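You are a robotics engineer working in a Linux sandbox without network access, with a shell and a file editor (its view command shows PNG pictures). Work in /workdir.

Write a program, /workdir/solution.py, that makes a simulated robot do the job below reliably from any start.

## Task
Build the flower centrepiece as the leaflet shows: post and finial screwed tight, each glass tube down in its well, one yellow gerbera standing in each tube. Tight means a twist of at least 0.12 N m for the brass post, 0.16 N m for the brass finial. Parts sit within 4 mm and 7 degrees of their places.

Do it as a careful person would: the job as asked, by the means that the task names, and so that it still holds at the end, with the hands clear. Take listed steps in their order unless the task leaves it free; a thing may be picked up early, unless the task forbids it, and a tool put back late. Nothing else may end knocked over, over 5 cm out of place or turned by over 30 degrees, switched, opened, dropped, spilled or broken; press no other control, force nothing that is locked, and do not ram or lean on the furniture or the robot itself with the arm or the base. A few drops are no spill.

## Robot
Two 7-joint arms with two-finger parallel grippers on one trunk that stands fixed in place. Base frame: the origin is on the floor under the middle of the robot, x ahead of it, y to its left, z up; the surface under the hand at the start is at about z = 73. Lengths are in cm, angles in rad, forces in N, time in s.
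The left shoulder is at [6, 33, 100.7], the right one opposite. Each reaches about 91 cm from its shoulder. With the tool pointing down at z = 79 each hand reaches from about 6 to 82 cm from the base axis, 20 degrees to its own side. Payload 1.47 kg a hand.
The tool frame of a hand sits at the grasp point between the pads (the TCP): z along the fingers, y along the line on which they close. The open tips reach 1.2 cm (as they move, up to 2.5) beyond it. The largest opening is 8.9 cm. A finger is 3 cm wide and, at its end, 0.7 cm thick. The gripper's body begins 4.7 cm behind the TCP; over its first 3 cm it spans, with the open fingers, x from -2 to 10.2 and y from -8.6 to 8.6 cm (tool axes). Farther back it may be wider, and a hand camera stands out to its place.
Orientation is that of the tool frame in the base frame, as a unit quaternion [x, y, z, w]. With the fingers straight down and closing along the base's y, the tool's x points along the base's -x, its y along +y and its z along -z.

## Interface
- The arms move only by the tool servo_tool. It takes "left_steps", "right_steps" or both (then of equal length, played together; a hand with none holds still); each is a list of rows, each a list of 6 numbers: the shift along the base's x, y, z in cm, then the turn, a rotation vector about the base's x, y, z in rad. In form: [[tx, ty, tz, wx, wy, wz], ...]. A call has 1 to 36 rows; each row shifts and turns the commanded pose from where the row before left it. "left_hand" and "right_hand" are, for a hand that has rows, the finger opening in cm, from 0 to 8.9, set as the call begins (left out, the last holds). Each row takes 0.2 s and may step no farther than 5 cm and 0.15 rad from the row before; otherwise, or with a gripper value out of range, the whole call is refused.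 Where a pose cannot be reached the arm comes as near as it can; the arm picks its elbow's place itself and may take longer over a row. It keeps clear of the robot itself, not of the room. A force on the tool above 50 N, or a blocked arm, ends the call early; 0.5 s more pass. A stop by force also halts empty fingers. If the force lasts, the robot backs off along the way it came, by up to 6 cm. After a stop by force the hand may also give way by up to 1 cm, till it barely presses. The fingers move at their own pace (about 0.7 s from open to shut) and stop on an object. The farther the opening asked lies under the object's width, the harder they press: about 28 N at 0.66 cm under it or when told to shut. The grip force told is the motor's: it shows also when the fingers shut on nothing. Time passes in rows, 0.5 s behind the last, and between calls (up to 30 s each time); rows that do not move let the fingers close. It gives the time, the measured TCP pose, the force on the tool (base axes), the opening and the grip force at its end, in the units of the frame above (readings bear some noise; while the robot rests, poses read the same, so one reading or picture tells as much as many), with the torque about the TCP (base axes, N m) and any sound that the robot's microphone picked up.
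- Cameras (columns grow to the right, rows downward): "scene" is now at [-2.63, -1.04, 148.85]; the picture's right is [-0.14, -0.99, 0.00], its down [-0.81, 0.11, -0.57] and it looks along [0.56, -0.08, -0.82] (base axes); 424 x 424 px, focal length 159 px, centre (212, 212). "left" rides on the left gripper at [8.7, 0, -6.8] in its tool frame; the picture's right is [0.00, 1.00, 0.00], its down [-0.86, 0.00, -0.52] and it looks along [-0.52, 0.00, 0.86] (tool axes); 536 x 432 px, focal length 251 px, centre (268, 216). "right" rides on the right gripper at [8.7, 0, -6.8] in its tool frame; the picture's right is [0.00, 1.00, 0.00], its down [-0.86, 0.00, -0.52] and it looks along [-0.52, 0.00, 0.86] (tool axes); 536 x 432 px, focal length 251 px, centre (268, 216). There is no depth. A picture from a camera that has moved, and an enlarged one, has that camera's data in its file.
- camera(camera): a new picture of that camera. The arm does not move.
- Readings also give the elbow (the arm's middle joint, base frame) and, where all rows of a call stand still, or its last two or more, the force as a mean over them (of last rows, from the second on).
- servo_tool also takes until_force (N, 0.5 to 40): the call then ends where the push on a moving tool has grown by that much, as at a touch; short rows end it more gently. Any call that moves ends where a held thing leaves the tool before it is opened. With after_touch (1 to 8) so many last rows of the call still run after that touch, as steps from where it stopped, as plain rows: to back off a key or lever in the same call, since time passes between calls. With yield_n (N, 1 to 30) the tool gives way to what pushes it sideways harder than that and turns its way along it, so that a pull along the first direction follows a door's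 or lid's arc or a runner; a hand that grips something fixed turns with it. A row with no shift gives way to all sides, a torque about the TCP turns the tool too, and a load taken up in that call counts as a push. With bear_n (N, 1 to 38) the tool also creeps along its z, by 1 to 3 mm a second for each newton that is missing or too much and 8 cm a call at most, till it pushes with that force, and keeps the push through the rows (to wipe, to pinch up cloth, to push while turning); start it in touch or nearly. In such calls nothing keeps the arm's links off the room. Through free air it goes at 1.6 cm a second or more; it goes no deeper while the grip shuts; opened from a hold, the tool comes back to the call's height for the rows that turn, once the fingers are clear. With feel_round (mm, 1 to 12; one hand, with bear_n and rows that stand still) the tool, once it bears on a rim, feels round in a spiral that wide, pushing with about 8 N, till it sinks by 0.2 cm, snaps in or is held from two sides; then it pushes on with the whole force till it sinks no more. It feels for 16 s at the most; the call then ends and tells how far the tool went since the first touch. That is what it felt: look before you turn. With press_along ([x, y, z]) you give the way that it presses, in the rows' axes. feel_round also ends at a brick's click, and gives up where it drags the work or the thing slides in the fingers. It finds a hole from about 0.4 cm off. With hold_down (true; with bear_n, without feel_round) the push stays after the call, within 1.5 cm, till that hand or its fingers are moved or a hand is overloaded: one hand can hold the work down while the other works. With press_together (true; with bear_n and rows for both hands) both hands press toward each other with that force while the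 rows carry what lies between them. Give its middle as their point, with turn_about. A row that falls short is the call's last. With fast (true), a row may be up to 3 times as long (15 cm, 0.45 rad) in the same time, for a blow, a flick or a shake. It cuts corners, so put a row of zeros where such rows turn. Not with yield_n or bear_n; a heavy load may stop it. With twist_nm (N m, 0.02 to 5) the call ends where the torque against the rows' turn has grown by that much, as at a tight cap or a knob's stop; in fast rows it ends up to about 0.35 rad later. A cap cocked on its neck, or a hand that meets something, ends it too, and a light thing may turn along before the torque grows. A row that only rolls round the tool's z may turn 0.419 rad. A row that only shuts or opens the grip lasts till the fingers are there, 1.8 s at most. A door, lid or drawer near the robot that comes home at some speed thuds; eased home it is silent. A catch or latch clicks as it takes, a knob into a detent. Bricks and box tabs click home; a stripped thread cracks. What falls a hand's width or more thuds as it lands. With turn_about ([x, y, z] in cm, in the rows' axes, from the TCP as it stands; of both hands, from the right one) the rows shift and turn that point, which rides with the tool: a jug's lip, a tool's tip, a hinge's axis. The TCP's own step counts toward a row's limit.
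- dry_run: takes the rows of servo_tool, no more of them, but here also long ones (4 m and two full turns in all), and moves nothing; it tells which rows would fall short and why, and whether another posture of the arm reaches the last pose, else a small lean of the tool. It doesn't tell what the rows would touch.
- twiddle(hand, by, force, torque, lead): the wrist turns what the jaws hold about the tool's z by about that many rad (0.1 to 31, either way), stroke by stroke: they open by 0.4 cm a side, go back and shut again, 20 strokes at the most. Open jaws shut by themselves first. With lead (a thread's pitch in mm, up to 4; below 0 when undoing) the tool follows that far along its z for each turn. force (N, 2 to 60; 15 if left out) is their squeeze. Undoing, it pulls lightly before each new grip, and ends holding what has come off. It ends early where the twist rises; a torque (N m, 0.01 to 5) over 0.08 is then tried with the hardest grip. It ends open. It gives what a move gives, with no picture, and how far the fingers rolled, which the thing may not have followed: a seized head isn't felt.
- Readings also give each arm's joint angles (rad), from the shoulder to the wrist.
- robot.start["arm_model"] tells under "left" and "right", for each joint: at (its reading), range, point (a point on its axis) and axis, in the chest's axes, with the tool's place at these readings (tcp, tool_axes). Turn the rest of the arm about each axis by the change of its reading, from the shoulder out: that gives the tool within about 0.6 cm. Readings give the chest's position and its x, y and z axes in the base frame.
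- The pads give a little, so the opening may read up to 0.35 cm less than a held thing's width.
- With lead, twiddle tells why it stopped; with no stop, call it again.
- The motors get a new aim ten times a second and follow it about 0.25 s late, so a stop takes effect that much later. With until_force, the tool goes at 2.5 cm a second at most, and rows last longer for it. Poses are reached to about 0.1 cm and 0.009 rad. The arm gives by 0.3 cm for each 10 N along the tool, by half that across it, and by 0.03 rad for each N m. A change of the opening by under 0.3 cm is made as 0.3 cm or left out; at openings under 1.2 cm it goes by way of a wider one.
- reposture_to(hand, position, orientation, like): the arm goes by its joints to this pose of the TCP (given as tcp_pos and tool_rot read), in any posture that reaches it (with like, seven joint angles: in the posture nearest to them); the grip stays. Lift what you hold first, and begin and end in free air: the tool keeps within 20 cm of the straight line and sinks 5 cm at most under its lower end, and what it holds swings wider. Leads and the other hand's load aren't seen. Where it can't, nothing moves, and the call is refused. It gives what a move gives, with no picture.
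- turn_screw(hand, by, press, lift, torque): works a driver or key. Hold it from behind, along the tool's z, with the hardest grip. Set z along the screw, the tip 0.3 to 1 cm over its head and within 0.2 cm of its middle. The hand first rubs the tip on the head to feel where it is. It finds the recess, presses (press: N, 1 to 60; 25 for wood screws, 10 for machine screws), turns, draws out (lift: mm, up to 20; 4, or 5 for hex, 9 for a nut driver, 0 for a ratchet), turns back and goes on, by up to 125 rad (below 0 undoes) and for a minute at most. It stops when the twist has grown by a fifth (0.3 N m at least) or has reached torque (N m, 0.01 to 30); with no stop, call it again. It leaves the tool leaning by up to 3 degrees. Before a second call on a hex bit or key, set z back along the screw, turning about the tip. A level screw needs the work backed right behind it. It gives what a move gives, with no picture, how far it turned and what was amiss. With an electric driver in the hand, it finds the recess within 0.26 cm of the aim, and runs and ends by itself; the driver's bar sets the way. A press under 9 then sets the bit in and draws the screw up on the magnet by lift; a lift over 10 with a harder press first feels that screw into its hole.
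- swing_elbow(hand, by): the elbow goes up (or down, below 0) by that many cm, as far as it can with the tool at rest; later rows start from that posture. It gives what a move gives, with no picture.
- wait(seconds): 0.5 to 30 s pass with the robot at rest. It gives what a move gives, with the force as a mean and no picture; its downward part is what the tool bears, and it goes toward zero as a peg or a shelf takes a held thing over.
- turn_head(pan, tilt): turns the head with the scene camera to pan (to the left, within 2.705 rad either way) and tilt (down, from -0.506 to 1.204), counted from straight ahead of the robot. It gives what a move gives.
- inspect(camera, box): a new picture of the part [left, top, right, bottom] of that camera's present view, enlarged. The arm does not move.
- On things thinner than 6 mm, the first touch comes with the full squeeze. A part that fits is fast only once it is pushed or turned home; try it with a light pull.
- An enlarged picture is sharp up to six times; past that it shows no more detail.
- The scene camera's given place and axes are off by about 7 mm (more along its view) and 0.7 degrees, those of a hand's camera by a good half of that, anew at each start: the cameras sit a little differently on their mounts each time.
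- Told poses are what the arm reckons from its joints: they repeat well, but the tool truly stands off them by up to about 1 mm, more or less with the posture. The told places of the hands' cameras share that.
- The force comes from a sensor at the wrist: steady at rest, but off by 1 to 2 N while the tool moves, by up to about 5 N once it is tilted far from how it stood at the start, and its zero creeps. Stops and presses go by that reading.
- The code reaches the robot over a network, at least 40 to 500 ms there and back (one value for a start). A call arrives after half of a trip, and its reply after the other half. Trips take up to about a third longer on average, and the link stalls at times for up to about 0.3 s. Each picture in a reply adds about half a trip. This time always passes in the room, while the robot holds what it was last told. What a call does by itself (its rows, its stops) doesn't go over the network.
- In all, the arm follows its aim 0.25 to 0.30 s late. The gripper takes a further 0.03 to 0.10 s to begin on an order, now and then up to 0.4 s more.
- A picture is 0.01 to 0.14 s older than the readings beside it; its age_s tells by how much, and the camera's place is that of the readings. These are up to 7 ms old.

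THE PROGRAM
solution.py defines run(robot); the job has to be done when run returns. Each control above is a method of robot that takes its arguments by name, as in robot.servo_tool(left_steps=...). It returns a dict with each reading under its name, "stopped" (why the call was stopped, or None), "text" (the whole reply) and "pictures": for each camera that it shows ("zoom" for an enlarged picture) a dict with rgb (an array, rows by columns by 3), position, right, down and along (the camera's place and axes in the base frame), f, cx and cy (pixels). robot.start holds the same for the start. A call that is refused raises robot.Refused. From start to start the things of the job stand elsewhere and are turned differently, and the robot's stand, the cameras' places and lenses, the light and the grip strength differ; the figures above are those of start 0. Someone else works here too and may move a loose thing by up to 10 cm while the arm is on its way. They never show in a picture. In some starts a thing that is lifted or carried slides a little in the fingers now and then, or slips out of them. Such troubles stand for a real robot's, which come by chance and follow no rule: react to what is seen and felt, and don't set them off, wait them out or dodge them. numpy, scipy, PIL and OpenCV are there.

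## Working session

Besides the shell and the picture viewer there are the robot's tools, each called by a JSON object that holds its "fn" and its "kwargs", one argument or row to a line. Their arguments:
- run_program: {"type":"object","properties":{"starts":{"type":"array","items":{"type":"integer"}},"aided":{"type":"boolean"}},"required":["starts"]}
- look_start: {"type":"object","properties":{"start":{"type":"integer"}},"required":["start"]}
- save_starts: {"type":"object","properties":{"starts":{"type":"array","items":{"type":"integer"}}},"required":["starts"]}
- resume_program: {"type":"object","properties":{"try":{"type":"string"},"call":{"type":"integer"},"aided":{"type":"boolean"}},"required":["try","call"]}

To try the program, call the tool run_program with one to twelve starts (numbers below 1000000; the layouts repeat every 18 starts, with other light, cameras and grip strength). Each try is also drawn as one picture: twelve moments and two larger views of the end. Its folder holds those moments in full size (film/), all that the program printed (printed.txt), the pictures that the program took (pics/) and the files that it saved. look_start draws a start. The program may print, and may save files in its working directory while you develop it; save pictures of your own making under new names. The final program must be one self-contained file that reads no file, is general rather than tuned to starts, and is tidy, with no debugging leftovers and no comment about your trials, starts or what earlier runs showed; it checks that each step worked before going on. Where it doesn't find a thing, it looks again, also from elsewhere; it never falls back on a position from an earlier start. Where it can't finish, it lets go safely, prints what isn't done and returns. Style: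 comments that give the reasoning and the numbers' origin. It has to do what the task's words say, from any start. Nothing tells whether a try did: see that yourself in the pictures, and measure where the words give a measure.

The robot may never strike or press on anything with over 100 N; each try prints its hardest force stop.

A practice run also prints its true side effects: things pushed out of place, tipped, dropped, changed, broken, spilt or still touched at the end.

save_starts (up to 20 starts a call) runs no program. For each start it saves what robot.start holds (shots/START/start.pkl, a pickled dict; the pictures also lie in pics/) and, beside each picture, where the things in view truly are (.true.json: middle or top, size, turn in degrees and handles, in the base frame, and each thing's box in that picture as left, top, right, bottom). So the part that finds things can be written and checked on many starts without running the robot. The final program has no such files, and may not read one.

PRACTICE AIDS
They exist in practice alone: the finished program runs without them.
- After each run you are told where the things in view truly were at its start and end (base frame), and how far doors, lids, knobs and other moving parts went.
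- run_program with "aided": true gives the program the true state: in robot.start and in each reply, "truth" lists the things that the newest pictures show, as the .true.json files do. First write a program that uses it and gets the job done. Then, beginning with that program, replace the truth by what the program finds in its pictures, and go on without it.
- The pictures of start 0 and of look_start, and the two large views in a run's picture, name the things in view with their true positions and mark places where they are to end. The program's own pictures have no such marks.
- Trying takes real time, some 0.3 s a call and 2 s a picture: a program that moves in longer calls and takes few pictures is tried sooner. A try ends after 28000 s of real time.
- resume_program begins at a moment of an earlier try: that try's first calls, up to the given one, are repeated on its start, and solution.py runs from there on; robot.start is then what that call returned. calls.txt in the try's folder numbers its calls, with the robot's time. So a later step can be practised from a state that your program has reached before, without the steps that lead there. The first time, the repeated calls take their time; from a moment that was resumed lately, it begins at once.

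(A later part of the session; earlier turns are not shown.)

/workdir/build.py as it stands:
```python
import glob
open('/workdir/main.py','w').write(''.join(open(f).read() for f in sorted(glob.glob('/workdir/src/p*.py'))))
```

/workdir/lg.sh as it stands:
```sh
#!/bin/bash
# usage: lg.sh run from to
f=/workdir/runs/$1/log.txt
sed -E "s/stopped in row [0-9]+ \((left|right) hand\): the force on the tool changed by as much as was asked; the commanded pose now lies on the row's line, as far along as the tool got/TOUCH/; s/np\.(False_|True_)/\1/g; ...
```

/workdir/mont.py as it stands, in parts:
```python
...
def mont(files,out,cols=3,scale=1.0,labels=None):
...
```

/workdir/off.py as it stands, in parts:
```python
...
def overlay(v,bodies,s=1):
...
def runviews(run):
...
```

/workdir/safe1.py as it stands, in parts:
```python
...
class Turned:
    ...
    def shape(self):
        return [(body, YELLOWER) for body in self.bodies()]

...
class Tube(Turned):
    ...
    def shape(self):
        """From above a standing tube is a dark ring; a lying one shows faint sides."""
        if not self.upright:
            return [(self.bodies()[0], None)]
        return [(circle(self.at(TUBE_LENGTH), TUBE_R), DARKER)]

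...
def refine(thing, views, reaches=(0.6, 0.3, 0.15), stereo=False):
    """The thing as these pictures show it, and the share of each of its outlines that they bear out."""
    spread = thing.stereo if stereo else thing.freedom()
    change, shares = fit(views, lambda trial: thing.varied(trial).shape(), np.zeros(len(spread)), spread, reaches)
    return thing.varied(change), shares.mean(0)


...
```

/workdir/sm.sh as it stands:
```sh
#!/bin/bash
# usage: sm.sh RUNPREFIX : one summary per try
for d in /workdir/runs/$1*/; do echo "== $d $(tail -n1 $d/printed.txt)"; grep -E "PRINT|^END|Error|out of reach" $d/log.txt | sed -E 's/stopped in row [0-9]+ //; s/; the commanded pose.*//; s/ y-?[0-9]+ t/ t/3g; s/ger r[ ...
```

{"fn": "run_program", "kwargs": {
  "starts": [38,39,40,41,42,43,44,45],
  "aided": true
}}

```text
start 38: the program ran to its end; ended at 1555 s after 841 calls; force stops 0; side effects: none; picture: runs/033_start38/film.png
truly, at the start (base frame, cm): marble foot middle [59.4, -22.2, 74.5], turned -2.0 degrees; five-ring tube holder middle [63.7, -51.6, 73.8], turned 2.0 degrees; glass flower tube middle [45.2, -21.0, 78.0], turned -86.0 degrees; glass flower tube middle [51.5, -50.4, 78.0], turned -110.0 degrees; glass flower tube middle [72.2, -39.7, 78.0], turned -71.0 degrees; glass flower tube middle [44.6, -54.2, 78.0], turned -44.0 degrees; glass flower tube middle [51.1, -56.4, 78.0], turned 137.0 degrees; yellow silk gerbera middle [44.4, -1.7, 75.9], turned -60.0 degrees; yellow silk gerbera middle [48.2, 5.4, 75.9], turned 120.0 degrees; yellow silk gerbera middle [55.1, 1.0, 75.9], turned -60.0 degrees; yellow silk gerbera middle [58.9, 8.2, 75.9], turned 120.0 degrees; yellow silk gerbera middle [65.7, 3.8, 75.9],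 turned -60.0 degrees; brass post middle [34.1, -37.1, 74.1], turned 137.0 degrees; brass finial middle [49.9, -44.3, 74.4], turned 60.0 degrees; wooden flower rest middle [54.3, 3.9, 74.6], turned -75.0 degrees; wooden tube stand middle [54.0, -37.8, 73.8], turned -90.0 degrees
truly, at the end (base frame, cm): marble foot middle [59.4, -22.3, 74.5], turned -3.0 degrees; five-ring tube holder middle [60.0, -22.4, 81.1], turned -3.0 degrees; glass flower tube middle [61.5, -16.7, 79.0], turned -56.0 degrees; glass flower tube middle [54.4, -25.7, 79.0], turned -65.0 degrees; glass flower tube middle [54.7, -18.6, 79.0], turned -71.0 degrees; glass flower tube middle [65.4, -22.6, 79.0], turned -43.0 degrees; glass flower tube middle [61.0, -28.1, 79.0], turned 106.0 degrees; yellow silk gerbera middle [66.0, -22.5, 82.6], turned -39.0 degrees; yellow silk gerbera middle [61.8, -16.3, 82.6], turned -35.0 degrees; yellow silk gerbera middle [60.9, -28.7, 82.6], turned -34.0 degrees; yellow silk gerbera middle [54.1, -18.7, 82.6], turned -41.0 degrees; yellow silk gerbera middle [54.0, -26.1, 82.6], turned -40.0 degrees; brass post middle [59.4, -22.3, 78.9], turned -160.0 degrees; brass finial middle [59.4, -22.3, 83.3], turned -83.0 degrees; brake button middle [41.5, 46.0, 74.2], turned -90.0 degrees; spinner crank middle [42.5, 36.9, 74.4], turned -90.0 degrees
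Setback: the holder is not where it was.
Setback: the tube is not where it was.
The centrepiece is built.
calls 839 pictures 150 time 1554 cpu 77

start 39: the program ran to its end; ended at 1160 s after 673 calls; force stops 0; side effects: none; picture: runs/033_start39/film.png
truly, at the start (base frame, cm): marble foot middle [50.3, -12.3, 74.5], turned 1.0 degrees; five-ring tube holder middle [58.5, -41.3, 73.8], turned 111.0 degrees; glass flower tube middle [33.6, -18.9, 78.0], turned 64.0 degrees; glass flower tube middle [64.0, -20.4, 78.0], turned 2.0 degrees; glass flower tube middle [32.8, -11.6, 78.0], turned 35.0 degrees; glass flower tube middle [43.4, -48.0, 78.0], turned 150.0 degrees; glass flower tube middle [66.5, -13.7, 78.0], turned 97.0 degrees; yellow silk gerbera middle [35.6, 10.6, 75.9], turned -80.0 degrees; yellow silk gerbera middle [41.6, 16.0, 75.9], turned 100.0 degrees; yellow silk gerbera middle [46.5, 9.6, 75.9], turned -80.0 degrees; yellow silk gerbera middle [52.5, 15.0, 75.9], turned 100.0 degrees; yellow silk gerbera middle [57.5, 8.6, 75.9], turned -80.0 degrees; brass post middle [37.7, -3.9, 74.1], turned -50.0 degrees; brass finial middle [38.6, -35.0, 74.4], turned 39.0 degrees; wooden flower rest middle [46.8, 12.5, 74.6], turned -95.0 degrees; wooden tube stand middle [49.0, -27.8, 73.8], turned -90.0 degrees
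truly, at the end (base frame, cm): marble foot middle [50.2, -12.4, 74.5], turned 0.0 degrees; five-ring tube holder middle [49.8, -12.0, 81.1], turned 143.0 degrees; glass flower tube middle [45.4, -15.9, 79.0], turned 63.0 degrees; glass flower tube middle [56.3, -12.3, 79.0], turned 2.0 degrees; glass flower tube middle [45.4, -8.8, 79.0], turned 36.0 degrees; glass flower tube middle [52.0, -18.1, 79.0], turned 149.0 degrees; glass flower tube middle [52.1, -6.6, 79.0], turned 127.0 degrees; yellow silk gerbera middle [44.9, -15.7, 82.6], turned -41.0 degrees; yellow silk gerbera middle [44.8, -8.9, 82.6], turned -36.0 degrees; yellow silk gerbera middle [56.7, -12.7, 82.5], turned -51.0 degrees; yellow silk gerbera middle [52.6, -6.5, 82.5], turned -34.0 degrees; yellow silk gerbera middle [51.7, -18.6, 82.6], turned -19.0 degrees; brass post middle [50.2, -12.4, 78.9], turned -1.0 degrees; brass finial middle [50.2, -12.4, 83.3], turned -12.0 degrees; crank knob middle [37.5, 37.0, 74.7], turned -90.0 degrees; spinner crank middle [37.5, 46.9, 74.4], turned -90.0 degrees
The centrepiece is built.
calls 671 pictures 98 time 1160 cpu 51

start 40: the program ran to its end; ended at 1344 s after 735 calls; force stops 0; side effects: none; picture: runs/033_start40/film.png
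truly, at the start (base frame, cm): marble foot middle [48.4, -12.7, 74.5], turned -7.0 degrees; five-ring tube holder middle [53.0, -47.0, 73.8], turned 177.0 degrees; glass flower tube middle [34.5, -41.2, 78.0], turned 87.0 degrees; glass flower tube middle [35.3, -5.3, 78.0], turned -81.0 degrees; glass flower tube middle [33.9, -19.8, 78.0], turned -137.0 degrees; glass flower tube middle [69.9, -46.3, 78.0], turned 21.0 degrees; glass flower tube middle [61.3, -8.3, 78.0], turned 72.0 degrees; yellow silk gerbera middle [34.4, 10.0, 75.9], turned -70.0 degrees; yellow silk gerbera middle [39.4, 16.4, 75.9], turned 110.0 degrees; yellow silk gerbera middle [45.3, 10.9, 75.9], turned -70.0 degrees; yellow silk gerbera middle [50.4, 17.2, 75.9], turned 110.0 degrees; yellow silk gerbera middle [56.3, 11.7, 75.9], turned -70.0 degrees; brass post middle [42.0, -43.6, 74.1], turned 98.0 degrees; brass finial middle [35.9, -34.7, 74.4], turned 145.0 degrees; wooden flower rest middle [45.1, 13.8, 74.6], turned -86.0 degrees; wooden tube stand middle [49.0, -27.8, 73.8], turned -90.0 degrees
truly, at the end (base frame, cm): marble foot middle [48.4, -12.8, 74.5], turned -7.0 degrees; five-ring tube holder middle [47.8, -13.0, 81.1], turned -152.0 degrees; glass flower tube middle [49.4, -18.7, 79.0], turned 87.0 degrees; glass flower tube middle [44.0, -8.7, 79.0], turned -81.0 degrees; glass flower tube middle [43.1, -15.6, 79.0], turned -138.0 degrees; glass flower tube middle [54.4, -13.5, 79.0], turned 20.0 degrees; glass flower tube middle [51.0, -7.4, 79.0], turned 102.0 degrees; yellow silk gerbera middle [42.6, -15.8, 82.6], turned -40.0 degrees; yellow silk gerbera middle [44.2, -8.1, 82.6], turned -40.0 degrees; yellow silk gerbera middle [49.5, -19.2, 82.6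], turned -31.0 degrees; yellow silk gerbera middle [51.6, -7.2, 82.6], turned -36.0 degrees; yellow silk gerbera middle [54.9, -13.5, 82.6], turned -71.0 degrees; brass post middle [48.4, -12.8, 78.9], turned -20.0 degrees; brass finial middle [48.4, -12.8, 83.3], turned 53.0 degrees; crank knob middle [37.5, 37.0, 74.7], turned -90.0 degrees; spinner crank middle [37.5, 46.9, 74.4], turned -90.0 degrees
The centrepiece is built.
calls 733 pictures 106 time 1343 cpu 70

start 41: the program ran to its end; ended at 1259 s after 688 calls; force stops 0; side effects: none; picture: runs/033_start41/film.png
truly, at the start (base frame, cm): marble foot middle [54.7, -6.8, 74.5], turned -95.0 degrees; five-ring tube holder middle [63.0, -36.9, 73.8], turned 80.0 degrees; glass flower tube middle [35.4, -39.4, 78.0], turned -115.0 degrees; glass flower tube middle [69.1, -12.6, 78.0], turned 140.0 degrees; glass flower tube middle [49.5, -30.8, 78.0], turned 22.0 degrees; glass flower tube middle [71.6, -19.1, 78.0], turned -109.0 degrees; glass flower tube middle [69.6, 1.9, 78.0], turned 82.0 degrees; yellow silk gerbera middle [44.1, 17.1, 75.9], turned -74.0 degrees; yellow silk gerbera middle [49.5, 23.1, 75.9], turned 106.0 degrees; yellow silk gerbera middle [55.1, 17.2, 75.9], turned -74.0 degrees; yellow silk gerbera middle [60.5, 23.2, 75.9], turned 106.0 degrees; yellow silk gerbera middle [66.1, 17.2, 75.9], turned -74.0 degrees; brass post middle [41.2, -32.4, 74.1], turned -38.0 degrees; brass finial middle [43.4, -41.7, 74.4], turned 56.0 degrees; wooden tube stand middle [54.0, -22.8, 73.8], turned -90.0 degrees; wooden flower rest middle [55.0, 20.1, 74.6], turned -90.0 degrees
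truly, at the end (base frame, cm): marble foot middle [54.7, -6.7, 74.5], turned -96.0 degrees; five-ring tube holder middle [55.0, -6.3, 81.1], turned 48.0 degrees; glass flower tube middle [60.1, -9.1, 79.0], turned -115.0 degrees; glass flower tube middle [58.8, -2.3, 79.0], turned 139.0 degrees; glass flower tube middle [54.0, -12.7, 79.0], turned 23.0 degrees; glass flower tube middle [48.7, -8.0, 79.0], turned -108.0 degrees; glass flower tube middle [51.7, -1.6, 79.0], turned 82.0 degrees; yellow silk gerbera middle [53.6, -13.1, 82.6], turned -60.0 degrees; yellow silk gerbera middle [48.2, -8.3, 82.6], turned -34.0 degrees; yellow silk gerbera middle [60.6, -9.3, 82.6], turned -90.0 degrees; yellow silk gerbera middle [51.8, -1.0, 82.6], turned -45.0 degrees; yellow silk gerbera middle [59.2, -1.9, 82.6], turned -71.0 degrees; brass post middle [54.7, -6.7, 78.9], turned 28.0 degrees; brass finial middle [54.7, -6.7, 83.3], turned 25.0 degrees; crank knob middle [42.5, 42.0, 74.7], turned -90.0 degrees; spinner crank middle [42.5, 51.9, 74.4], turned -90.0 degrees
The centrepiece is built.
calls 686 pictures 101 time 1258 cpu 57

start 42: the program ran to its end; ended at 1190 s after 663 calls; force stops 0; side effects: none; picture: runs/033_start42/film.png
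truly, at the start (base frame, cm): marble foot middle [50.4, -9.0, 74.5], turned -8.0 degrees; five-ring tube holder middle [64.6, -36.6, 73.8], turned 166.0 degrees; glass flower tube middle [51.0, -34.3, 78.0], turned -80.0 degrees; glass flower tube middle [33.8, -39.0, 78.0], turned -178.0 degrees; glass flower tube middle [34.1, -0.8, 78.0], turned 141.0 degrees; glass flower tube middle [31.8, -28.7, 78.0], turned -107.0 degrees; glass flower tube middle [37.0, -16.3, 78.0], turned 123.0 degrees; yellow silk gerbera middle [35.3, 16.0, 75.9], turned -68.0 degrees; yellow silk gerbera middle [40.1, 22.6, 75.9], turned 112.0 degrees; yellow silk gerbera middle [46.2, 17.3, 75.9], turned -68.0 degrees; yellow silk gerbera middle [51.0, 23.9, 75.9], turned 112.0 degrees; yellow silk gerbera middle [57.2, 18.6, 75.9], turned -68.0 degrees; brass post middle [40.9, -44.6, 74.1], turned 119.0 degrees; brass finial middle [39.2, -35.9, 74.4], turned -91.0 degrees; wooden tube stand middle [49.0, -22.8, 73.8], turned -90.0 degrees; wooden flower rest middle [45.9, 20.3, 74.6], turned -83.0 degrees
truly, at the end (base frame, cm): marble foot middle [50.3, -9.0, 74.5], turned -8.0 degrees; five-ring tube holder middle [50.0, -8.6, 81.1], turned 136.0 degrees; glass flower tube middle [45.0, -11.8, 79.0], turned -80.0 degrees; glass flower tube middle [56.3, -9.8, 79.0], turned -178.0 degrees; glass flower tube middle [46.1, -4.8, 79.0], turned 140.0 degrees; glass flower tube middle [51.4, -14.9, 79.0], turned -107.0 degrees; glass flower tube middle [52.9, -3.7, 79.0], turned 153.0 degrees; yellow silk gerbera middle [52.6, -3.2, 82.6], turned -30.0 degrees; yellow silk gerbera middle [46.2, -4.2, 82.6], turned -40.0 degrees; yellow silk gerbera middle [56.9, -9.7, 82.6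], turned -60.0 degrees; yellow silk gerbera middle [44.7, -12.2, 82.6], turned -40.0 degrees; yellow silk gerbera middle [51.4, -15.4, 82.6], turned -34.0 degrees; brass post middle [50.3, -9.0, 78.9], turned -140.0 degrees; brass finial middle [50.3, -9.0, 83.3], turned -149.0 degrees; crank knob middle [37.5, 42.0, 74.7], turned -90.0 degrees; spinner crank middle [37.5, 51.9, 74.4], turned -90.0 degrees
The centrepiece is built.
calls 661 pictures 98 time 1190 cpu 57

start 43: the program ran to its end; ended at 1265 s after 711 calls; force stops 0; side effects: none; picture: runs/033_start43/film.png
truly, at the start (base frame, cm): marble foot middle [55.7, -22.4, 74.5], turned 7.0 degrees; five-ring tube holder middle [68.9, -53.8, 73.8], turned -3.0 degrees; glass flower tube middle [38.9, -19.8, 78.0], turned -11.0 degrees; glass flower tube middle [42.3, -54.7, 78.0], turned -106.0 degrees; glass flower tube middle [57.7, -43.1, 78.5], turned -75.0 degrees; glass flower tube middle [40.1, -30.6, 78.0], turned 16.0 degrees; glass flower tube middle [69.3, -30.1, 78.0], turned 41.0 degrees; yellow silk gerbera middle [46.8, 1.8, 75.9], turned -81.0 degrees; yellow silk gerbera middle [53.0, 7.0, 75.9], turned 99.0 degrees; yellow silk gerbera middle [57.7, 0.4, 75.9], turned -81.0 degrees; yellow silk gerbera middle [63.9, 5.6, 75.9], turned 99.0 degrees; yellow silk gerbera middle [68.6, -0.9, 75.9], turned -81.0 degrees; brass post middle [52.8, -54.0, 74.1], turned -165.0 degrees; brass finial middle [35.9, -43.3, 74.4], turned -30.0 degrees; wooden flower rest middle [58.1, 3.4, 74.6], turned -97.0 degrees; wooden tube stand middle [54.7, -40.7, 73.8], turned -95.0 degrees
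truly, at the end (base frame, cm): marble foot middle [55.6, -22.4, 74.5], turned 7.0 degrees; five-ring tube holder middle [56.3, -22.3, 81.1], turned 7.0 degrees; glass flower tube middle [56.8, -16.6, 79.0], turned -12.0 degrees; glass flower tube middle [58.1, -27.9, 79.0], turned -136.0 degrees; glass flower tube middle [51.3, -26.5, 79.0], turned -75.0 degrees; glass flower tube middle [50.4, -19.5, 79.0], turned 16.0 degrees; glass flower tube middle [61.7, -21.7, 79.0], turned 41.0 degrees; yellow silk gerbera middle [50.7, -26.6, 82.6], turned -39.0 degrees; yellow silk gerbera middle [49.8, -19.4, 82.6], turned -39.0 degrees; yellow silk gerbera middle [58.2, -28.4, 82.6], turned -22.0 degrees; yellow silk gerbera middle [56.4, -16.2, 82.6], turned -36.0 degrees; yellow silk gerbera middle [62.2, -21.4, 82.6], turned -82.0 degrees; brass post middle [55.6, -22.4, 78.9], turned -68.0 degrees; brass finial middle [55.6, -22.4, 83.3], turned -63.0 degrees; brake button middle [41.5, 46.0, 74.2], turned -90.0 degrees; spinner crank middle [42.5, 36.9, 74.4], turned -90.0 degrees
The centrepiece is built.
calls 709 pictures 103 time 1264 cpu 70

start 44: the program ran to its end; ended at 1740 s after 819 calls; force stops 0; side effects: none; picture: runs/033_start44/film.png
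truly, at the start (base frame, cm): marble foot middle [58.4, -15.7, 74.5], turned -1.0 degrees; five-ring tube holder middle [66.8, -46.0, 73.8], turned 172.0 degrees; glass flower tube middle [35.6, -52.0, 78.0], turned -133.0 degrees; glass flower tube middle [37.3, -41.7, 78.0], turned -35.0 degrees; glass flower tube middle [51.1, -43.2, 78.0], turned -9.0 degrees; glass flower tube middle [70.9, -11.6, 78.0], turned -166.0 degrees; glass flower tube middle [41.6, -19.8, 78.0], turned -53.0 degrees; yellow silk gerbera middle [43.1, 1.7, 75.9], turned -67.0 degrees; yellow silk gerbera middle [47.8, 8.3, 75.9], turned 113.0 degrees; yellow silk gerbera middle [54.0, 3.1, 75.9], turned -67.0 degrees; yellow silk gerbera middle [58.7, 9.6, 75.9], turned 113.0 degrees; yellow silk gerbera middle [64.9, 4.4, 75.9], turned -67.0 degrees; brass post middle [33.7, -36.8, 74.1], turned 176.0 degrees; brass finial middle [42.9, -45.2, 74.4], turned 174.0 degrees; wooden flower rest middle [53.7, 6.0, 74.6], turned -83.0 degrees; wooden tube stand middle [54.0, -32.8, 73.8], turned -90.0 degrees
truly, at the end (base frame, cm): marble foot middle [58.3, -15.8, 74.5], turned -1.0 degrees; five-ring tube holder middle [57.9, -15.5, 81.1], turned 143.0 degrees; glass flower tube middle [64.3, -16.0, 79.0], turned -133.0 degrees; glass flower tube middle [60.1, -21.6, 79.0], turned -65.0 degrees; glass flower tube middle [53.4, -19.3, 79.0], turned -9.0 degrees; glass flower tube middle [60.4, -10.1, 79.0], turned -136.0 degrees; glass flower tube middle [53.5, -12.2, 79.0], turned -53.0 degrees; yellow silk gerbera middle [53.1, -19.8, 82.6], turned -39.0 degrees; yellow silk gerbera middle [53.4, -11.7, 82.6], turned -35.0 degrees; yellow silk gerbera middle [60.1, -22.0,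 82.5], turned -35.0 degrees; yellow silk gerbera middle [60.4, -9.6, 82.6], turned -30.0 degrees; yellow silk gerbera middle [64.9, -15.8, 82.6], turned -81.0 degrees; brass post middle [58.3, -15.8, 78.9], turned -159.0 degrees; brass finial middle [58.3, -15.8, 83.3], turned 100.0 degrees; crank knob middle [42.5, 32.0, 74.7], turned -90.0 degrees; spinner crank middle [42.5, 41.9, 74.4], turned -90.0 degrees
Setback: the right hand did not get to its goal (it fell short).
The centrepiece is built.
calls 817 pictures 129 time 1739 cpu 119

start 45: the program ran to its end; ended at 1562 s after 769 calls; force stops 0; side effects: none; picture: runs/033_start45/film.png
truly, at the start (base frame, cm): marble foot middle [52.4, -12.6, 74.5], turned 95.0 degrees; five-ring tube holder middle [48.6, -51.9, 73.8], turned -136.0 degrees; glass flower tube middle [32.3, -34.8, 78.0], turned -95.0 degrees; glass flower tube middle [31.3, -28.3, 78.0], turned -19.0 degrees; glass flower tube middle [65.0, -19.2, 78.0], turned 127.0 degrees; glass flower tube middle [36.0, -4.2, 78.0], turned 47.0 degrees; glass flower tube middle [49.4, -32.3, 78.0], turned -3.0 degrees; yellow silk gerbera middle [39.1, 14.0, 75.9], turned -87.0 degrees; yellow silk gerbera middle [45.7, 18.6, 75.9], turned 93.0 degrees; yellow silk gerbera middle [49.8, 11.6, 75.9], turned -87.0 degrees; yellow silk gerbera middle [56.5, 16.3, 75.9], turned 93.0 degrees; yellow silk gerbera middle [60.6, 9.3, 75.9], turned -87.0 degrees; brass post middle [45.0, -38.3, 74.1], turned 167.0 degrees; brass finial middle [35.2, -18.9, 74.4], turned 159.0 degrees; wooden flower rest middle [50.5, 14.6, 74.6], turned -102.0 degrees; wooden tube stand middle [49.0, -27.8, 73.8], turned -90.0 degrees
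truly, at the end (base frame, cm): marble foot middle [52.4, -12.6, 74.5], turned 94.0 degrees; five-ring tube holder middle [52.1, -13.0, 81.1], turned -124.0 degrees; glass flower tube middle [56.3, -17.2, 79.0], turned -110.0 degrees; glass flower tube middle [49.2, -17.7, 79.0], turned -4.0 degrees; glass flower tube middle [58.1, -10.4, 79.0], turned 129.0 degrees; glass flower tube middle [52.1, -6.5, 79.0], turned 47.0 degrees; glass flower tube middle [46.7, -11.0, 79.0], turned -4.0 degrees; yellow silk gerbera middle [48.6, -17.9, 82.6], turned -65.0 degrees; yellow silk gerbera middle [46.1, -10.9, 82.6], turned -40.0 degrees; yellow silk gerbera middle [58.6, -10.4, 82.6], turned -32.0 degrees; yellow silk gerbera middle [52.5, -6.1, 82.6], turned -35.0 degrees; yellow silk gerbera middle [56.3, -17.8, 82.6], turned -15.0 degrees; brass post middle [52.4, -12.6, 78.9], turned 28.0 degrees; brass finial middle [52.4, -12.6, 83.3], turned 124.0 degrees; crank knob middle [37.5, 37.0, 74.7], turned -90.0 degrees; spinner crank middle [37.5, 46.9, 74.4], turned -90.0 degrees
The centrepiece is built.
calls 767 pictures 113 time 1561 cpu 74
```

```bash
cd /workdir; ./sm.sh 033
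```

```text
== /workdir/runs/033_start38/ calls 839 pictures 150 time 1554 cpu 77
#217 t427 v40 PRINT Setback: the holder is not where it was. 
#457 t921 v82 PRINT Setback: the tube is not where it was. 
   #460 servo_tool: right hand out of reach, approached as far as the arm can: row 6 (row 6: the arm is stretched; short by 3.8 cm and 0.0 rad)
#839 t1554 v150 PRINT The centrepiece is built. 
END fin r0.0 z83.3 y-80 t0; pos r0.0 z78.9 y-157 t0; hol r0.6 z81.1 t0; T T T T T foo r0.0 z74.5 t0; g5; g5; g4; g5; g3;
== /workdir/runs/033_start39/ calls 671 pictures 98 time 1160 cpu 51
#671 t1160 v98 PRINT The centrepiece is built. 
END fin r0.0 z83.3 y-12 t0; pos r0.0 z78.9 y-1 t0; hol r0.6 z81.1 t0; T T T T T foo r0.0 z74.5 t0; g5; g5; g6; g6; g4;
== /workdir/runs/033_start40/ calls 733 pictures 106 time 1343 cpu 70
#733 t1343 v106 PRINT The centrepiece is built. 
END fin r0.0 z83.3 y60 t0; pos r0.0 z78.9 y-13 t0; hol r0.6 z81.1 t0; T T T T T foo r0.0 z74.5 t0; g6; g4; g5; g4; g4;
== /workdir/runs/033_start41/ calls 686 pictures 101 time 1258 cpu 57
#686 t1258 v101 PRINT The centrepiece is built. 
END fin r0.0 z83.3 y121 t0; pos r0.0 z78.9 y124 t0; hol r0.5 z81.1 t0; T T T T T foo r0.0 z74.5 t0; g3; g5; g4; g5; g4;
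== /workdir/runs/033_start42/ calls 661 pictures 98 time 1190 cpu 57
   #99 servo_tool: left hand out of reach, approached as far as the arm can: row 1 (row 1: the arm is stretched; short by 2.0 cm and 0.0 rad)
#661 t1190 v98 PRINT The centrepiece is built. 
END fin r0.0 z83.3 y-141 t0; pos r0.0 z78.9 y-132 t0; hol r0.5 z81.1 t0; T T T T T foo r0.0 z74.5 t0; g5; g4; g4; g4; g5;
== /workdir/runs/033_start43/ calls 709 pictures 103 time 1264 cpu 70
   #94 servo_tool: left hand out of reach, approached as far as the arm can: row 1 (row 1: the arm is stretched; short by 2.9 cm and 0.0 rad)
   #99 servo_tool: left hand out of reach, approached as far as the arm can: row 3 (row 3: the arm is stretched; short by 2.2 cm and 0.0 rad)
#709 t1264 v103 PRINT The centrepiece is built. 
END fin r0.0 z83.3 y-70 t0; pos r0.0 z78.9 y-75 t0; hol r0.7 z81.1 t0; T T T T T foo r0.0 z74.5 t0; g5; g5; g5; g5; g4;
== /workdir/runs/033_start44/ calls 817 pictures 129 time 1739 cpu 119
   #94 servo_tool: left hand out of reach, approached as far as the arm can: row 4 (row 4: the arm is stretched; short by 3.1 cm and 0.0 rad)
   #99 servo_tool: left hand out of reach, approached as far as the arm can: row 5 (row 5: the arm is stretched; short by 1.6 cm and 0.0 rad)
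   #197 servo_tool: right hand out of reach, approached as far as the arm can: row 4 (row 4: the arm would meet the robot's body; short by 0.4 cm and 0.0 rad)
#199 t420 v43 PRINT Setback: the right hand did not get to its goal (it fell short). 
#817 t1739 v129 PRINT The centrepiece is built. 
END fin r0.0 z83.3 y101 t0; pos r0.0 z78.9 y-158 t0; hol r0.5 z81.1 t0; T T T T T foo r0.0 z74.5 t0; g4; g5; g8; g5; g5;
== /workdir/runs/033_start45/ calls 767 pictures 113 time 1561 cpu 74
#767 t1561 v113 PRINT The centrepiece is built. 
END fin r0.0 z83.3 y30 t0; pos r0.0 z78.9 y-66 t0; hol r0.5 z81.1 t0; T T T T T foo r0.0 z74.5 t0; g5; g4; g4; g4; g6;
```

```bash
cd /workdir; W=220 ./lg.sh 033_start38 205 220; W=220 ./lg.sh 033_start38 440 462;  W=200 ./lg.sh 033_start38 520 530; echo; W=220 ./lg.sh 033_start44 110 200;  W=200 ./lg.sh 033_start44 260 300; grep -E "plant|head" runs/033_start44/log.txt | cut -c1-220
```

```text
#205 v38 wrench [0.11 0.1 0.16 0.15 0.2 0.14 0.21 0.27 0.27 0.24 0.28 0.22 0.2 0.15 0.22 0.32] [ 0.7 -0.1 0.2] 
#207 v38 STEP holder on the post 
#212 v39 see holder [ 63.07 -51.72 73.06] [0. 0. 1.] 2.0181605982123547 [0.88 0.96 0.94 0.94 0.73] TRUE [63.7, -51.6, 73.8] yaw 2.0 tilt 0 z [73.0, 74.6]
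#212 v39 grip holder [1.05 2.45 0. 0. 0. 5. 0. ] 
#217 v40 see holder [ 63.06 -51.72 73.09] [0. 0. 1.] 2.086061055996357 [0.07 0.19 0. 0.17 0.02] TRUE [64.8, -48.8, 73.8] yaw 2.0 tilt 0 z [73.0, 74.6]
#217 v40 PRINT Setback: the holder is not where it was. 
#442 v79 foot [ 59.45 -22.45 73. ] 69.5 -0.9787585494851303 [0.76 0.52 0.38 0.39 0.88 0.71 0.88 0.32 0. 0.79 0.94] TRUE [59.4, -22.3, 74.5] yaw -3.0 tilt 0 z [73.0, 76.1]
#446 v79 seat True [-0.07 0.01 0.04] [-0.2 -0.4 0.3] est [ 61.54 -16.84 79.04] TRUE [61.5, -16.7, 79.0] yaw -57.0 tilt 1 z [74.0, 84.1]
#450 v80 tube in well 0 [-0.13 0.04 0.01] [0.77] 
#450 v80 STEP tube 2 
#453 v81 see tube [ 71.61 -40.01 70.96] [-0. -0. 1.] [0.35] TRUE [72.2, -39.7, 78.0] yaw -71.0 tilt 0 z [73.0, 83.0]
#453 v81 grip tube [ 7.6 2.45 15. 0. 0. 4.6 0. ] 
#457 v82 see tube [ 71.64 -40.03 70.31] [-0. -0. 1.] [0.27] TRUE [72.2, -39.7, 78.0] yaw -71.0 tilt 0 z [73.0, 83.0]
#457 v82 PRINT Setback: the tube is not where it was. 
 #460 servo_tool: right hand out of reach, approached as far as the arm can: row 6 (row 6: the arm is stretched; short by 3.8 cm and 0.0 rad)
#522 v101 tube in well 1 [-0.11 0.22 -0.02] [0.31] 
#525 v102 tube in well 2 [-0.44 0.3 0.22] [0.21] 
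#528 v103 tube in well 3 [ 0.16 0.18 -0.32] [0.31] 

#112 v32 confirm [ 35.55 -52.04 72.92] True 0.94 
#115 v33 confirm [ 37.22 -41.71 72.92] True 1.0 
#115 v33 survey [('flower', ([64.9, 4.2, 75.8]), False), ('flower', ([47.8, 8.5, 75.9]), False), ('flower', ([54. , 2.9, 75.9]), False), ('flower', ([58.7, 9.8, 75.9]), False), ('flower', ([43.1, 1.5, 75.9]), False), ('p
#115 v33 STEP post on the foot 
#119 v34 see post [ 37.63 -37.17 74.1 ] [-1. 0.07 0. ] [0.98 0.77] TRUE [33.7, -36.8, 74.1] yaw 176.0 tilt 90 z [73.0, 75.2]
#121 v34 lay open right [(([ 54., -53., 74.]), -167), (([ 38., -13., 74.]), 102), (([ 43., -13., 74.]), 98), (([ 47., -25., 74.]), -58), (([ 54., -53., 74.]), 8), (([ 45., -53., 74.]), 4), (([ 47., -25., 74.]), -18), (([
#125 v35 see post [ 37.64 -37.14 74.1 ] [-1. 0.07 0. ] [0.88 0.81] TRUE [33.7, -36.8, 74.1] yaw 176.0 tilt 90 z [73.0, 75.2]
#127 v35 lay open left [(([ 47., -24., 74.]), -97), (([38., 14., 74.]), -89), (([38., 23., 74.]), -85), (([38., 19., 74.]), -87), (([38., 14., 74.]), -124), (([38., 23., 74.]), -120), (([38., 19., 74.]), -122), (([ 38., 
#131 v36 see post [ 37.63 -37.15 74.09] [-1. 0.07 0. ] [0.98 0.85] TRUE [33.7, -36.8, 74.1] yaw 176.0 tilt 90 z [73.0, 75.2]
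#136 v37 see tube [ 37.23 -41.69 72.91] [0. 0. 1.] [1.] TRUE [37.3, -41.7, 78.0] yaw -35.0 tilt 0 z [73.0, 83.0]
#136 v37 grip tube [7.6 2.45 0. 0. 0. 4.6 0. ] 
#140 v38 see tube [ 37.23 -41.71 72.98] [ 0. -0. 1.] [0.9] TRUE [37.3, -41.7, 78.0] yaw -35.0 tilt 0 z [73.0, 83.0]
#145 v38 gripped 2.6 [ 0.02 -0.01 0.06] [ 0.2 0.1 -0.1] 
#149 v38 set down [ 0.13 0.05 -0.04] [ 0.4 -0.1 -0.1] est [ 54.33 -52.48 77.96] TRUE [54.3, -52.5, 78.0] yaw -35.0 tilt 1 z [73.0, 83.0]
#155 v39 see post [ 37.65 -37.15 74.09] [-1. 0.07 0. ] [0.92 0.77] TRUE [33.7, -36.8, 74.1] yaw 176.0 tilt 90 z [73.0, 75.2]
#157 v39 lay open right [(([ 46., -53., 74.]), -136), (([ 41., -40., 74.]), -156), (([ 38., -13., 74.]), 102), (([ 43., -13., 74.]), 98), (([ 47., -25., 74.]), -58), (([ 47., -25., 74.]), -18), (([ 51., -26., 74.]), -22)
#161 v40 see post [ 37.61 -37.12 74.09] [-1. 0.07 0. ] [0.96 0.73] TRUE [33.7, -36.8, 74.1] yaw 176.0 tilt 90 z [73.0, 75.2]
#161 v40 grip post [2.75 1.6 0. 0. 0. 4.2 0. ] 
#166 v41 see post [ 37.71 -37.13 74.09] [-1. 0.07 0. ] [0.98 0.81] TRUE [33.7, -36.8, 74.1] yaw 176.0 tilt 90 z [73.0, 75.2]
#173 v41 gripped 2.21 [ 0.01 -0.02 -0.03] [ 0.1 -0.3 0.1] 
#177 v41 set down [ 0. 0.05 -0.01] [0.2 0. 0.1] est [ 50.6 -26.36 74.09] TRUE [50.6, -26.4, 74.1] yaw -111.0 tilt 90 z [73.0, 75.2]
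#184 v42 see post [ 46.77 -25.12 74.1 ] [ 0.92 -0.38 0. ] [1. 0.65] TRUE [50.6, -26.6, 74.1] yaw -112.0 tilt 90 z [72.8, 75.4]
#184 v42 grip post [ 3. 2.26 0. -25. 0. 4.2 0. ] 
#189 v43 see post [ 46.75 -25.12 74.09] [ 0.93 -0.38 0. ] [0.96 0.92] TRUE [50.6, -26.6, 74.1] yaw -112.0 tilt 90 z [72.8, 75.4]
#193 v43 gripped 2.16 [ 0.02 -0.05 -0.01] [ 0. -0.1 0. ] 
 #197 servo_tool: right hand out of reach, approached as far as the arm can: row 4 (row 4: the arm would meet the robot's body; short by 0.4 cm and 0.0 rad)
#197 v43 set down [ 0.11 -0.09 2.09] [-0.1 0.3 -1.1] est [ 38.12 -12.97 79.14] TRUE [38.1, -13.0, 79.2] yaw 173.0 tilt 0 z [75.1, 83.2]
#199 v43 PRINT Setback: the right hand did not get to its goal (it fell short). 
#261 v61 holder [ 67.3 -46.18 72.9 ] [-0. 0. 1.] 0.57 [0.92 0.93 0.88 0.94 0.95] 
#264 v62 confirm [ 51.04 -43.3 72.89] True 1.0 
#267 v63 confirm [ 54.18 -52.55 72.91] True 1.0 
#270 v64 confirm [ 41.51 -19.92 72.93] True 1.0 
#273 v65 confirm [ 35.55 -52.05 72.94] True 0.94 
#276 v66 confirm [ 70.84 -11.73 72.92] True 1.0 
#276 v66 survey [('flower', ([64.9, 4.2, 75.8]), False), ('flower', ([54. , 2.9, 75.9]), False), ('flower', ([43.1, 1.4, 76. ]), False), ('flower', ([47.7, 8.5, 75.9]), False), ('flower', ([58.6, 9.7,
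#276 v66 STEP post on the foot 
#279 v67 see post [ 38.1 -13.06 73. ] [ 0. -0. 1.] [1. 0.85] TRUE [38.1, -13.0, 77.0] yaw 171.0 tilt 0 z [73.0, 81.1]
#279 v67 grip post [ 3. 2.45 -30. 0. 0. 4.2 0. ] 
#284 v68 see post [ 38.1 -13.06 72.99] [ 0. -0. 1.] [0.94 0.73] TRUE [38.1, -13.0, 77.0] yaw 171.0 tilt 0 z [73.0, 81.1]
#291 v68 gripped 2.21 [-0.03 0.01 0.02] [0.2 0.6 0.3] 
#295 v69 foot [ 58.35 -15.78 73. ] 71.1 None [0.93 0.12 0.73 0.9 0.83 0.79] TRUE [58.4, -15.7, 74.5] yaw -1.0 tilt 0 z [73.0, 76.1]
#647 t1410 v107 plant [ 0.01  0.01 -0.07] [ 58.6 -20.7  86.7 145.  -71.8   0. ] [-0.7 -0.5  0.3] est [ 60.02 -21.71  84.17] TRUE [60.0, -21.6, 84.2] yaw -35.0 tilt 0 z [76.0, 92.4]
#656 t1427 v108 head [1.] (1.8,-6.1 t8)
#686 t1484 v112 plant [ 0.   -0.03  0.13] [ 63.7 -14.8  86.6 -65.   80.7   0. ] [-0.8  0.1  2.6] est [ 64.33 -16.16  82.68] TRUE [64.3, -16.1, 82.6] yaw -80.0 tilt 0 z [74.4, 90.8]
#695 t1500 v113 head [0.97] (1.8,-6.0 t8) (6.6,0.2 t5)
#722 t1553 v117 plant [-0.05 -0.03  0.1 ] [ 52.3 -18.4  86.7 -40.   72.4   0. ] [-0.8 -0.3  0.3] est [ 53.34 -19.37  82.69] TRUE [53.4, -19.3, 82.6] yaw -40.0 tilt 0 z [74.4, 90.8]
#731 t1568 v118 head [1.] (-5.2,-3.8 t4) (1.8,-6.0 t8) (6.6,0.2 t5)
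#760 t1627 v122 plant [ 0.03 -0.    0.07] [ 58.8  -9.4  86.7 -30.   72.2   0. ] [-0.8 -0.5  0.5] est [ 60.4  -10.33  82.71] TRUE [60.4, -10.3, 82.6] yaw -29.0 tilt 0 z [74.4, 90.8]
#769 t1643 v123 head [0.97] (-5.2,-3.8 t4) (1.8,-6.0 t8) (2.1,6.4 t5) (6.6,0.2 t5)
#799 t1703 v127 plant [0.01 0.05 0.03] [ 52.3 -11.4  86.7 -35.   72.2   0. ] [-0.9 -0.2  1.1] est [ 53.6  -12.27  82.72] TRUE [53.6, -12.2, 82.6] yaw -35.0 tilt 0 z [74.4, 90.8]
#808 t1719 v128 head [0.99] (-5.2,-3.8 t4) (-4.9,4.3 t5) (1.8,-6.0 t8) (2.1,6.4 t5) (6.6,0.2 t5)
#811 t1726 v129 head [1.] (-5.2,-3.8 t4) (-4.9,4.3 t5) (1.8,-6.0 t8) (2.1,6.4 t5) (6.6,0.2 t5)
#811 t1726 v129 head [1.] (-5.2,-3.8 t4) (-4.9,4.3 t5) (1.8,-6.0 t8) (2.1,6.4 t5) (6.6,0.2 t5)
#811 t1726 v129 head [1.] (-5.2,-3.8 t4) (-4.9,4.3 t5) (1.8,-6.0 t8) (2.1,6.4 t5) (6.6,0.2 t5)
#811 t1726 v129 head [1.] (-5.2,-3.8 t4) (-4.9,4.3 t5) (1.8,-6.0 t8) (2.1,6.4 t5) (6.6,0.2 t5)
#811 t1726 v129 head [1.] (-5.2,-3.8 t4) (-4.9,4.3 t5) (1.8,-6.0 t8) (2.1,6.4 t5) (6.6,0.2 t5)
```

```bash
cd /workdir; grep -E "confirm|survey|see tube" runs/033_start38/log.txt | cut -c1-170; cat > t11.py <<'EOF'
from off import *
get,D=runviews('033_start38/')
for i,v in enumerate(D['views'][:100]):
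    if v['focal']>300 and abs(v['pose'][0]-70)<14 and abs(v['pose'][1]+40)<12: print(i,v['call'],v['pose'].round(1),round(v['focal']))
EOF
python3 t11.py; cat mont.py
```

```text
#100 t170 v28 confirm [ 51.42 -50.49  72.98] True 1.0 
#103 t172 v29 confirm [ 51.04 -56.46  72.99] True 1.0 
#106 t177 v30 confirm [ 45.24 -21.1   72.97] True 0.98 
#109 t181 v31 confirm [ 72.04 -39.79  71.88] True 0.92 
#112 t186 v32 confirm [ 44.58 -54.3   72.98] True 0.98 
#112 t186 v32 survey [('flower', array([48.3,  5.5, 75.8]), False), ('flower', array([55.1,  0.8, 75.8]), False), ('flower', array([44.5, -1.9, 75.9]), False), ('flower',
#282 t528 v59 confirm [ 51.04 -56.43  72.98] True 1.0 
#285 t533 v60 confirm [ 45.26 -21.09  72.97] True 0.96 
#288 t537 v61 confirm [ 51.44 -50.48  72.97] True 1.0 
#291 t540 v62 confirm [ 44.59 -54.25  73.  ] True 0.98 
#294 t545 v63 confirm [ 72.07 -39.79  71.88] True 0.94 
#294 t545 v63 survey [('flower', array([55.2,  0.8, 75.9]), False), ('flower', array([65.8,  3.5, 75.9]), False), ('flower', array([48.3,  5.5, 75.8]), False), ('flower',
#429 t880 v77 see tube [ 45.27 -21.09  72.96] [0. 0. 1.]  [0.9] TRUE [45.2, -21.0, 78.0] yaw -86.0 tilt 0 z [73.0, 83.0]
#433 t885 v78 see tube [ 45.27 -21.08  73.01] [0. 0. 1.]  [0.9] TRUE [45.2, -21.0, 78.0] yaw -86.0 tilt 0 z [73.0, 83.0]
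#453 t916 v81 see tube [ 71.61 -40.01  70.96] [-0. -0.  1.]  [0.35] TRUE [72.2, -39.7, 78.0] yaw -71.0 tilt 0 z [73.0, 83.0]
#457 t921 v82 see tube [ 71.64 -40.03  70.31] [-0. -0.  1.]  [0.27] TRUE [72.2, -39.7, 78.0] yaw -71.0 tilt 0 z [73.0, 83.0]
#534 t1042 v105 confirm [ 51.43 -50.47  72.95] True 1.0 
#537 t1046 v106 confirm [ 51.04 -56.45  72.97] True 1.0 
#540 t1048 v107 confirm [ 44.61 -54.29  72.98] True 0.98 
#543 t1054 v108 confirm [ 72.13 -39.8   73.01] True 0.98 
#543 t1054 v108 survey [('flower', array([65.8,  3.6, 75.8]), False), ('flower', array([58.9,  8.2, 75.8]), False), ('flower', array([48.2,  5.6, 75.8]), False), ('flower
#546 t1057 v109 see tube [ 71.88 -40.35  72.96] [-0. -0.  1.]  [0.42] TRUE [72.2, -39.7, 78.0] yaw -71.0 tilt 0 z [73.0, 83.0]
#550 t1063 v110 see tube [ 72.13 -39.8   72.98] [0. 0. 1.]  [0.69] TRUE [72.2, -39.7, 78.0] yaw -71.0 tilt 0 z [73.0, 83.0]
#574 t1102 v113 see tube [ 51.44 -50.51  72.99] [ 0. -0.  1.]  [1.] TRUE [51.5, -50.4, 78.0] yaw -110.0 tilt 0 z [73.0, 83.0]
#578 t1107 v114 see tube [ 51.44 -50.51  72.99] [ 0. -0.  1.]  [0.85] TRUE [51.5, -50.4, 78.0] yaw -110.0 tilt 0 z [73.0, 83.0]
#600 t1142 v117 see tube [ 51.   -56.45  72.98] [0. 0. 1.]  [1.] TRUE [51.1, -56.4, 78.0] yaw 137.0 tilt 0 z [73.0, 83.0]
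#604 t1147 v118 see tube [ 51.   -56.45  72.98] [0. 0. 1.]  [0.88] TRUE [51.1, -56.4, 78.0] yaw 137.0 tilt 0 z [73.0, 83.0]
#623 t1177 v121 see tube [ 44.58 -54.31  72.96] [ 0. -0.  1.]  [0.98] TRUE [44.6, -54.2, 78.0] yaw -44.0 tilt 0 z [73.0, 83.0]
#627 t1182 v122 see tube [ 44.58 -54.3   73.  ] [0. 0. 1.]  [0.85] TRUE [44.6, -54.2, 78.0] yaw -44.0 tilt 0 z [73.0, 83.0]
30 109 [ 68.2 -39.4  94.7  -5.9  31.1   0. ] 1508
38 212 [ 59.3 -50.5  88.2 -18.2  31.1   0. ] 638
39 217 [ 63.1 -51.7  80.6   0.   -0.   -0. ] 426
62 294 [ 68.2 -39.4  94.7  -5.9  31.1   0. ] 1508
63 298 [ 60.4 -48.   88.2 -15.4  31.1   0. ] 639
64 303 [ 64.2 -48.9  80.6  -0.   -0.    0. ] 426
80 453 [ 68.2 -39.4  93.6  -5.9  31.1   0. ] 1497
81 457 [ 71.6 -40.   85.   15.    0.    0. ] 944
import sys,cv2,numpy as np
def mont(files,out,cols=3,scale=1.0,labels=None):
    ims=[cv2.imread(f) if isinstance(f,str) else f for f in files]
    if scale!=1: ims=[cv2.resize(i,None,fx=scale,fy=scale,interpolation=cv2.INTER_AREA if scale<1 else cv2.INTER_CUBIC) for i in ims]
    h=max(i.shape[0] for i in ims); w=max(i.shape[1] for i in ims)
    rows=(len(ims)+cols-1)//cols
    M=np.zeros((rows*h,cols*w,3),np.uint8)
    for k,i in enumerate(ims):
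        i=i.copy()
        lab=labels[k] if labels else (files[k][-28:] if isinstance(files[k],str) else str(k))
        cv2.putText(i,lab,(3,12),0,0.4,(0,0,255),1)
        M[k//cols*h:k//cols*h+i.shape[0],k%cols*w:k%cols*w+i.shape[1]]=i
    cv2.imwrite(out,M)
if __name__=='__main__':
    mont(sys.argv[4:],sys.argv[1],int(sys.argv[2]),float(sys.argv[3]))
```

```bash
cd /workdir; cat > t11.py <<'EOF'
from off import *
get,D=runviews('033_start38/')
T=Tube([72.17,-39.75,73])
mont([overlay(get(i),T.shape()) for i in (30,80,108,109)],'view/a.png',4,0.6)
for i in (30,62,80,107,108,109):
    print(i,[ (refine(Tube([72.17+dx,-39.75+dy,z]),[get(i)],(0.8,0.4,0.2,0.12))[0].base.round(2).tolist()) for dx,dy,z in ((0,0,73),(-.1,0,71.9),(0.4,0.3,73))])
EOF
python3 t11.py
```

```text
30 [[72.69, -39.65, 73.19], [72.17, -39.19, 71.87], [72.56, -39.38, 72.76]]
62 [[71.99, -39.18, 72.62], [71.84, -39.3, 71.34], [72.51, -39.3, 73.02]]
80 [[72.08, -39.14, 73.23], [71.76, -39.35, 71.74], [72.53, -39.31, 72.63]]
107 [[71.8, -39.23, 73.24], [71.78, -39.29, 71.79], [72.63, -39.43, 72.8]]
108 [[71.82, -39.23, 73.06], [71.72, -39.38, 71.72], [72.57, -39.36, 72.61]]
109 [[71.27, -39.74, 72.05], [71.22, -39.74, 71.98], [72.14, -39.79, 72.99]]
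```

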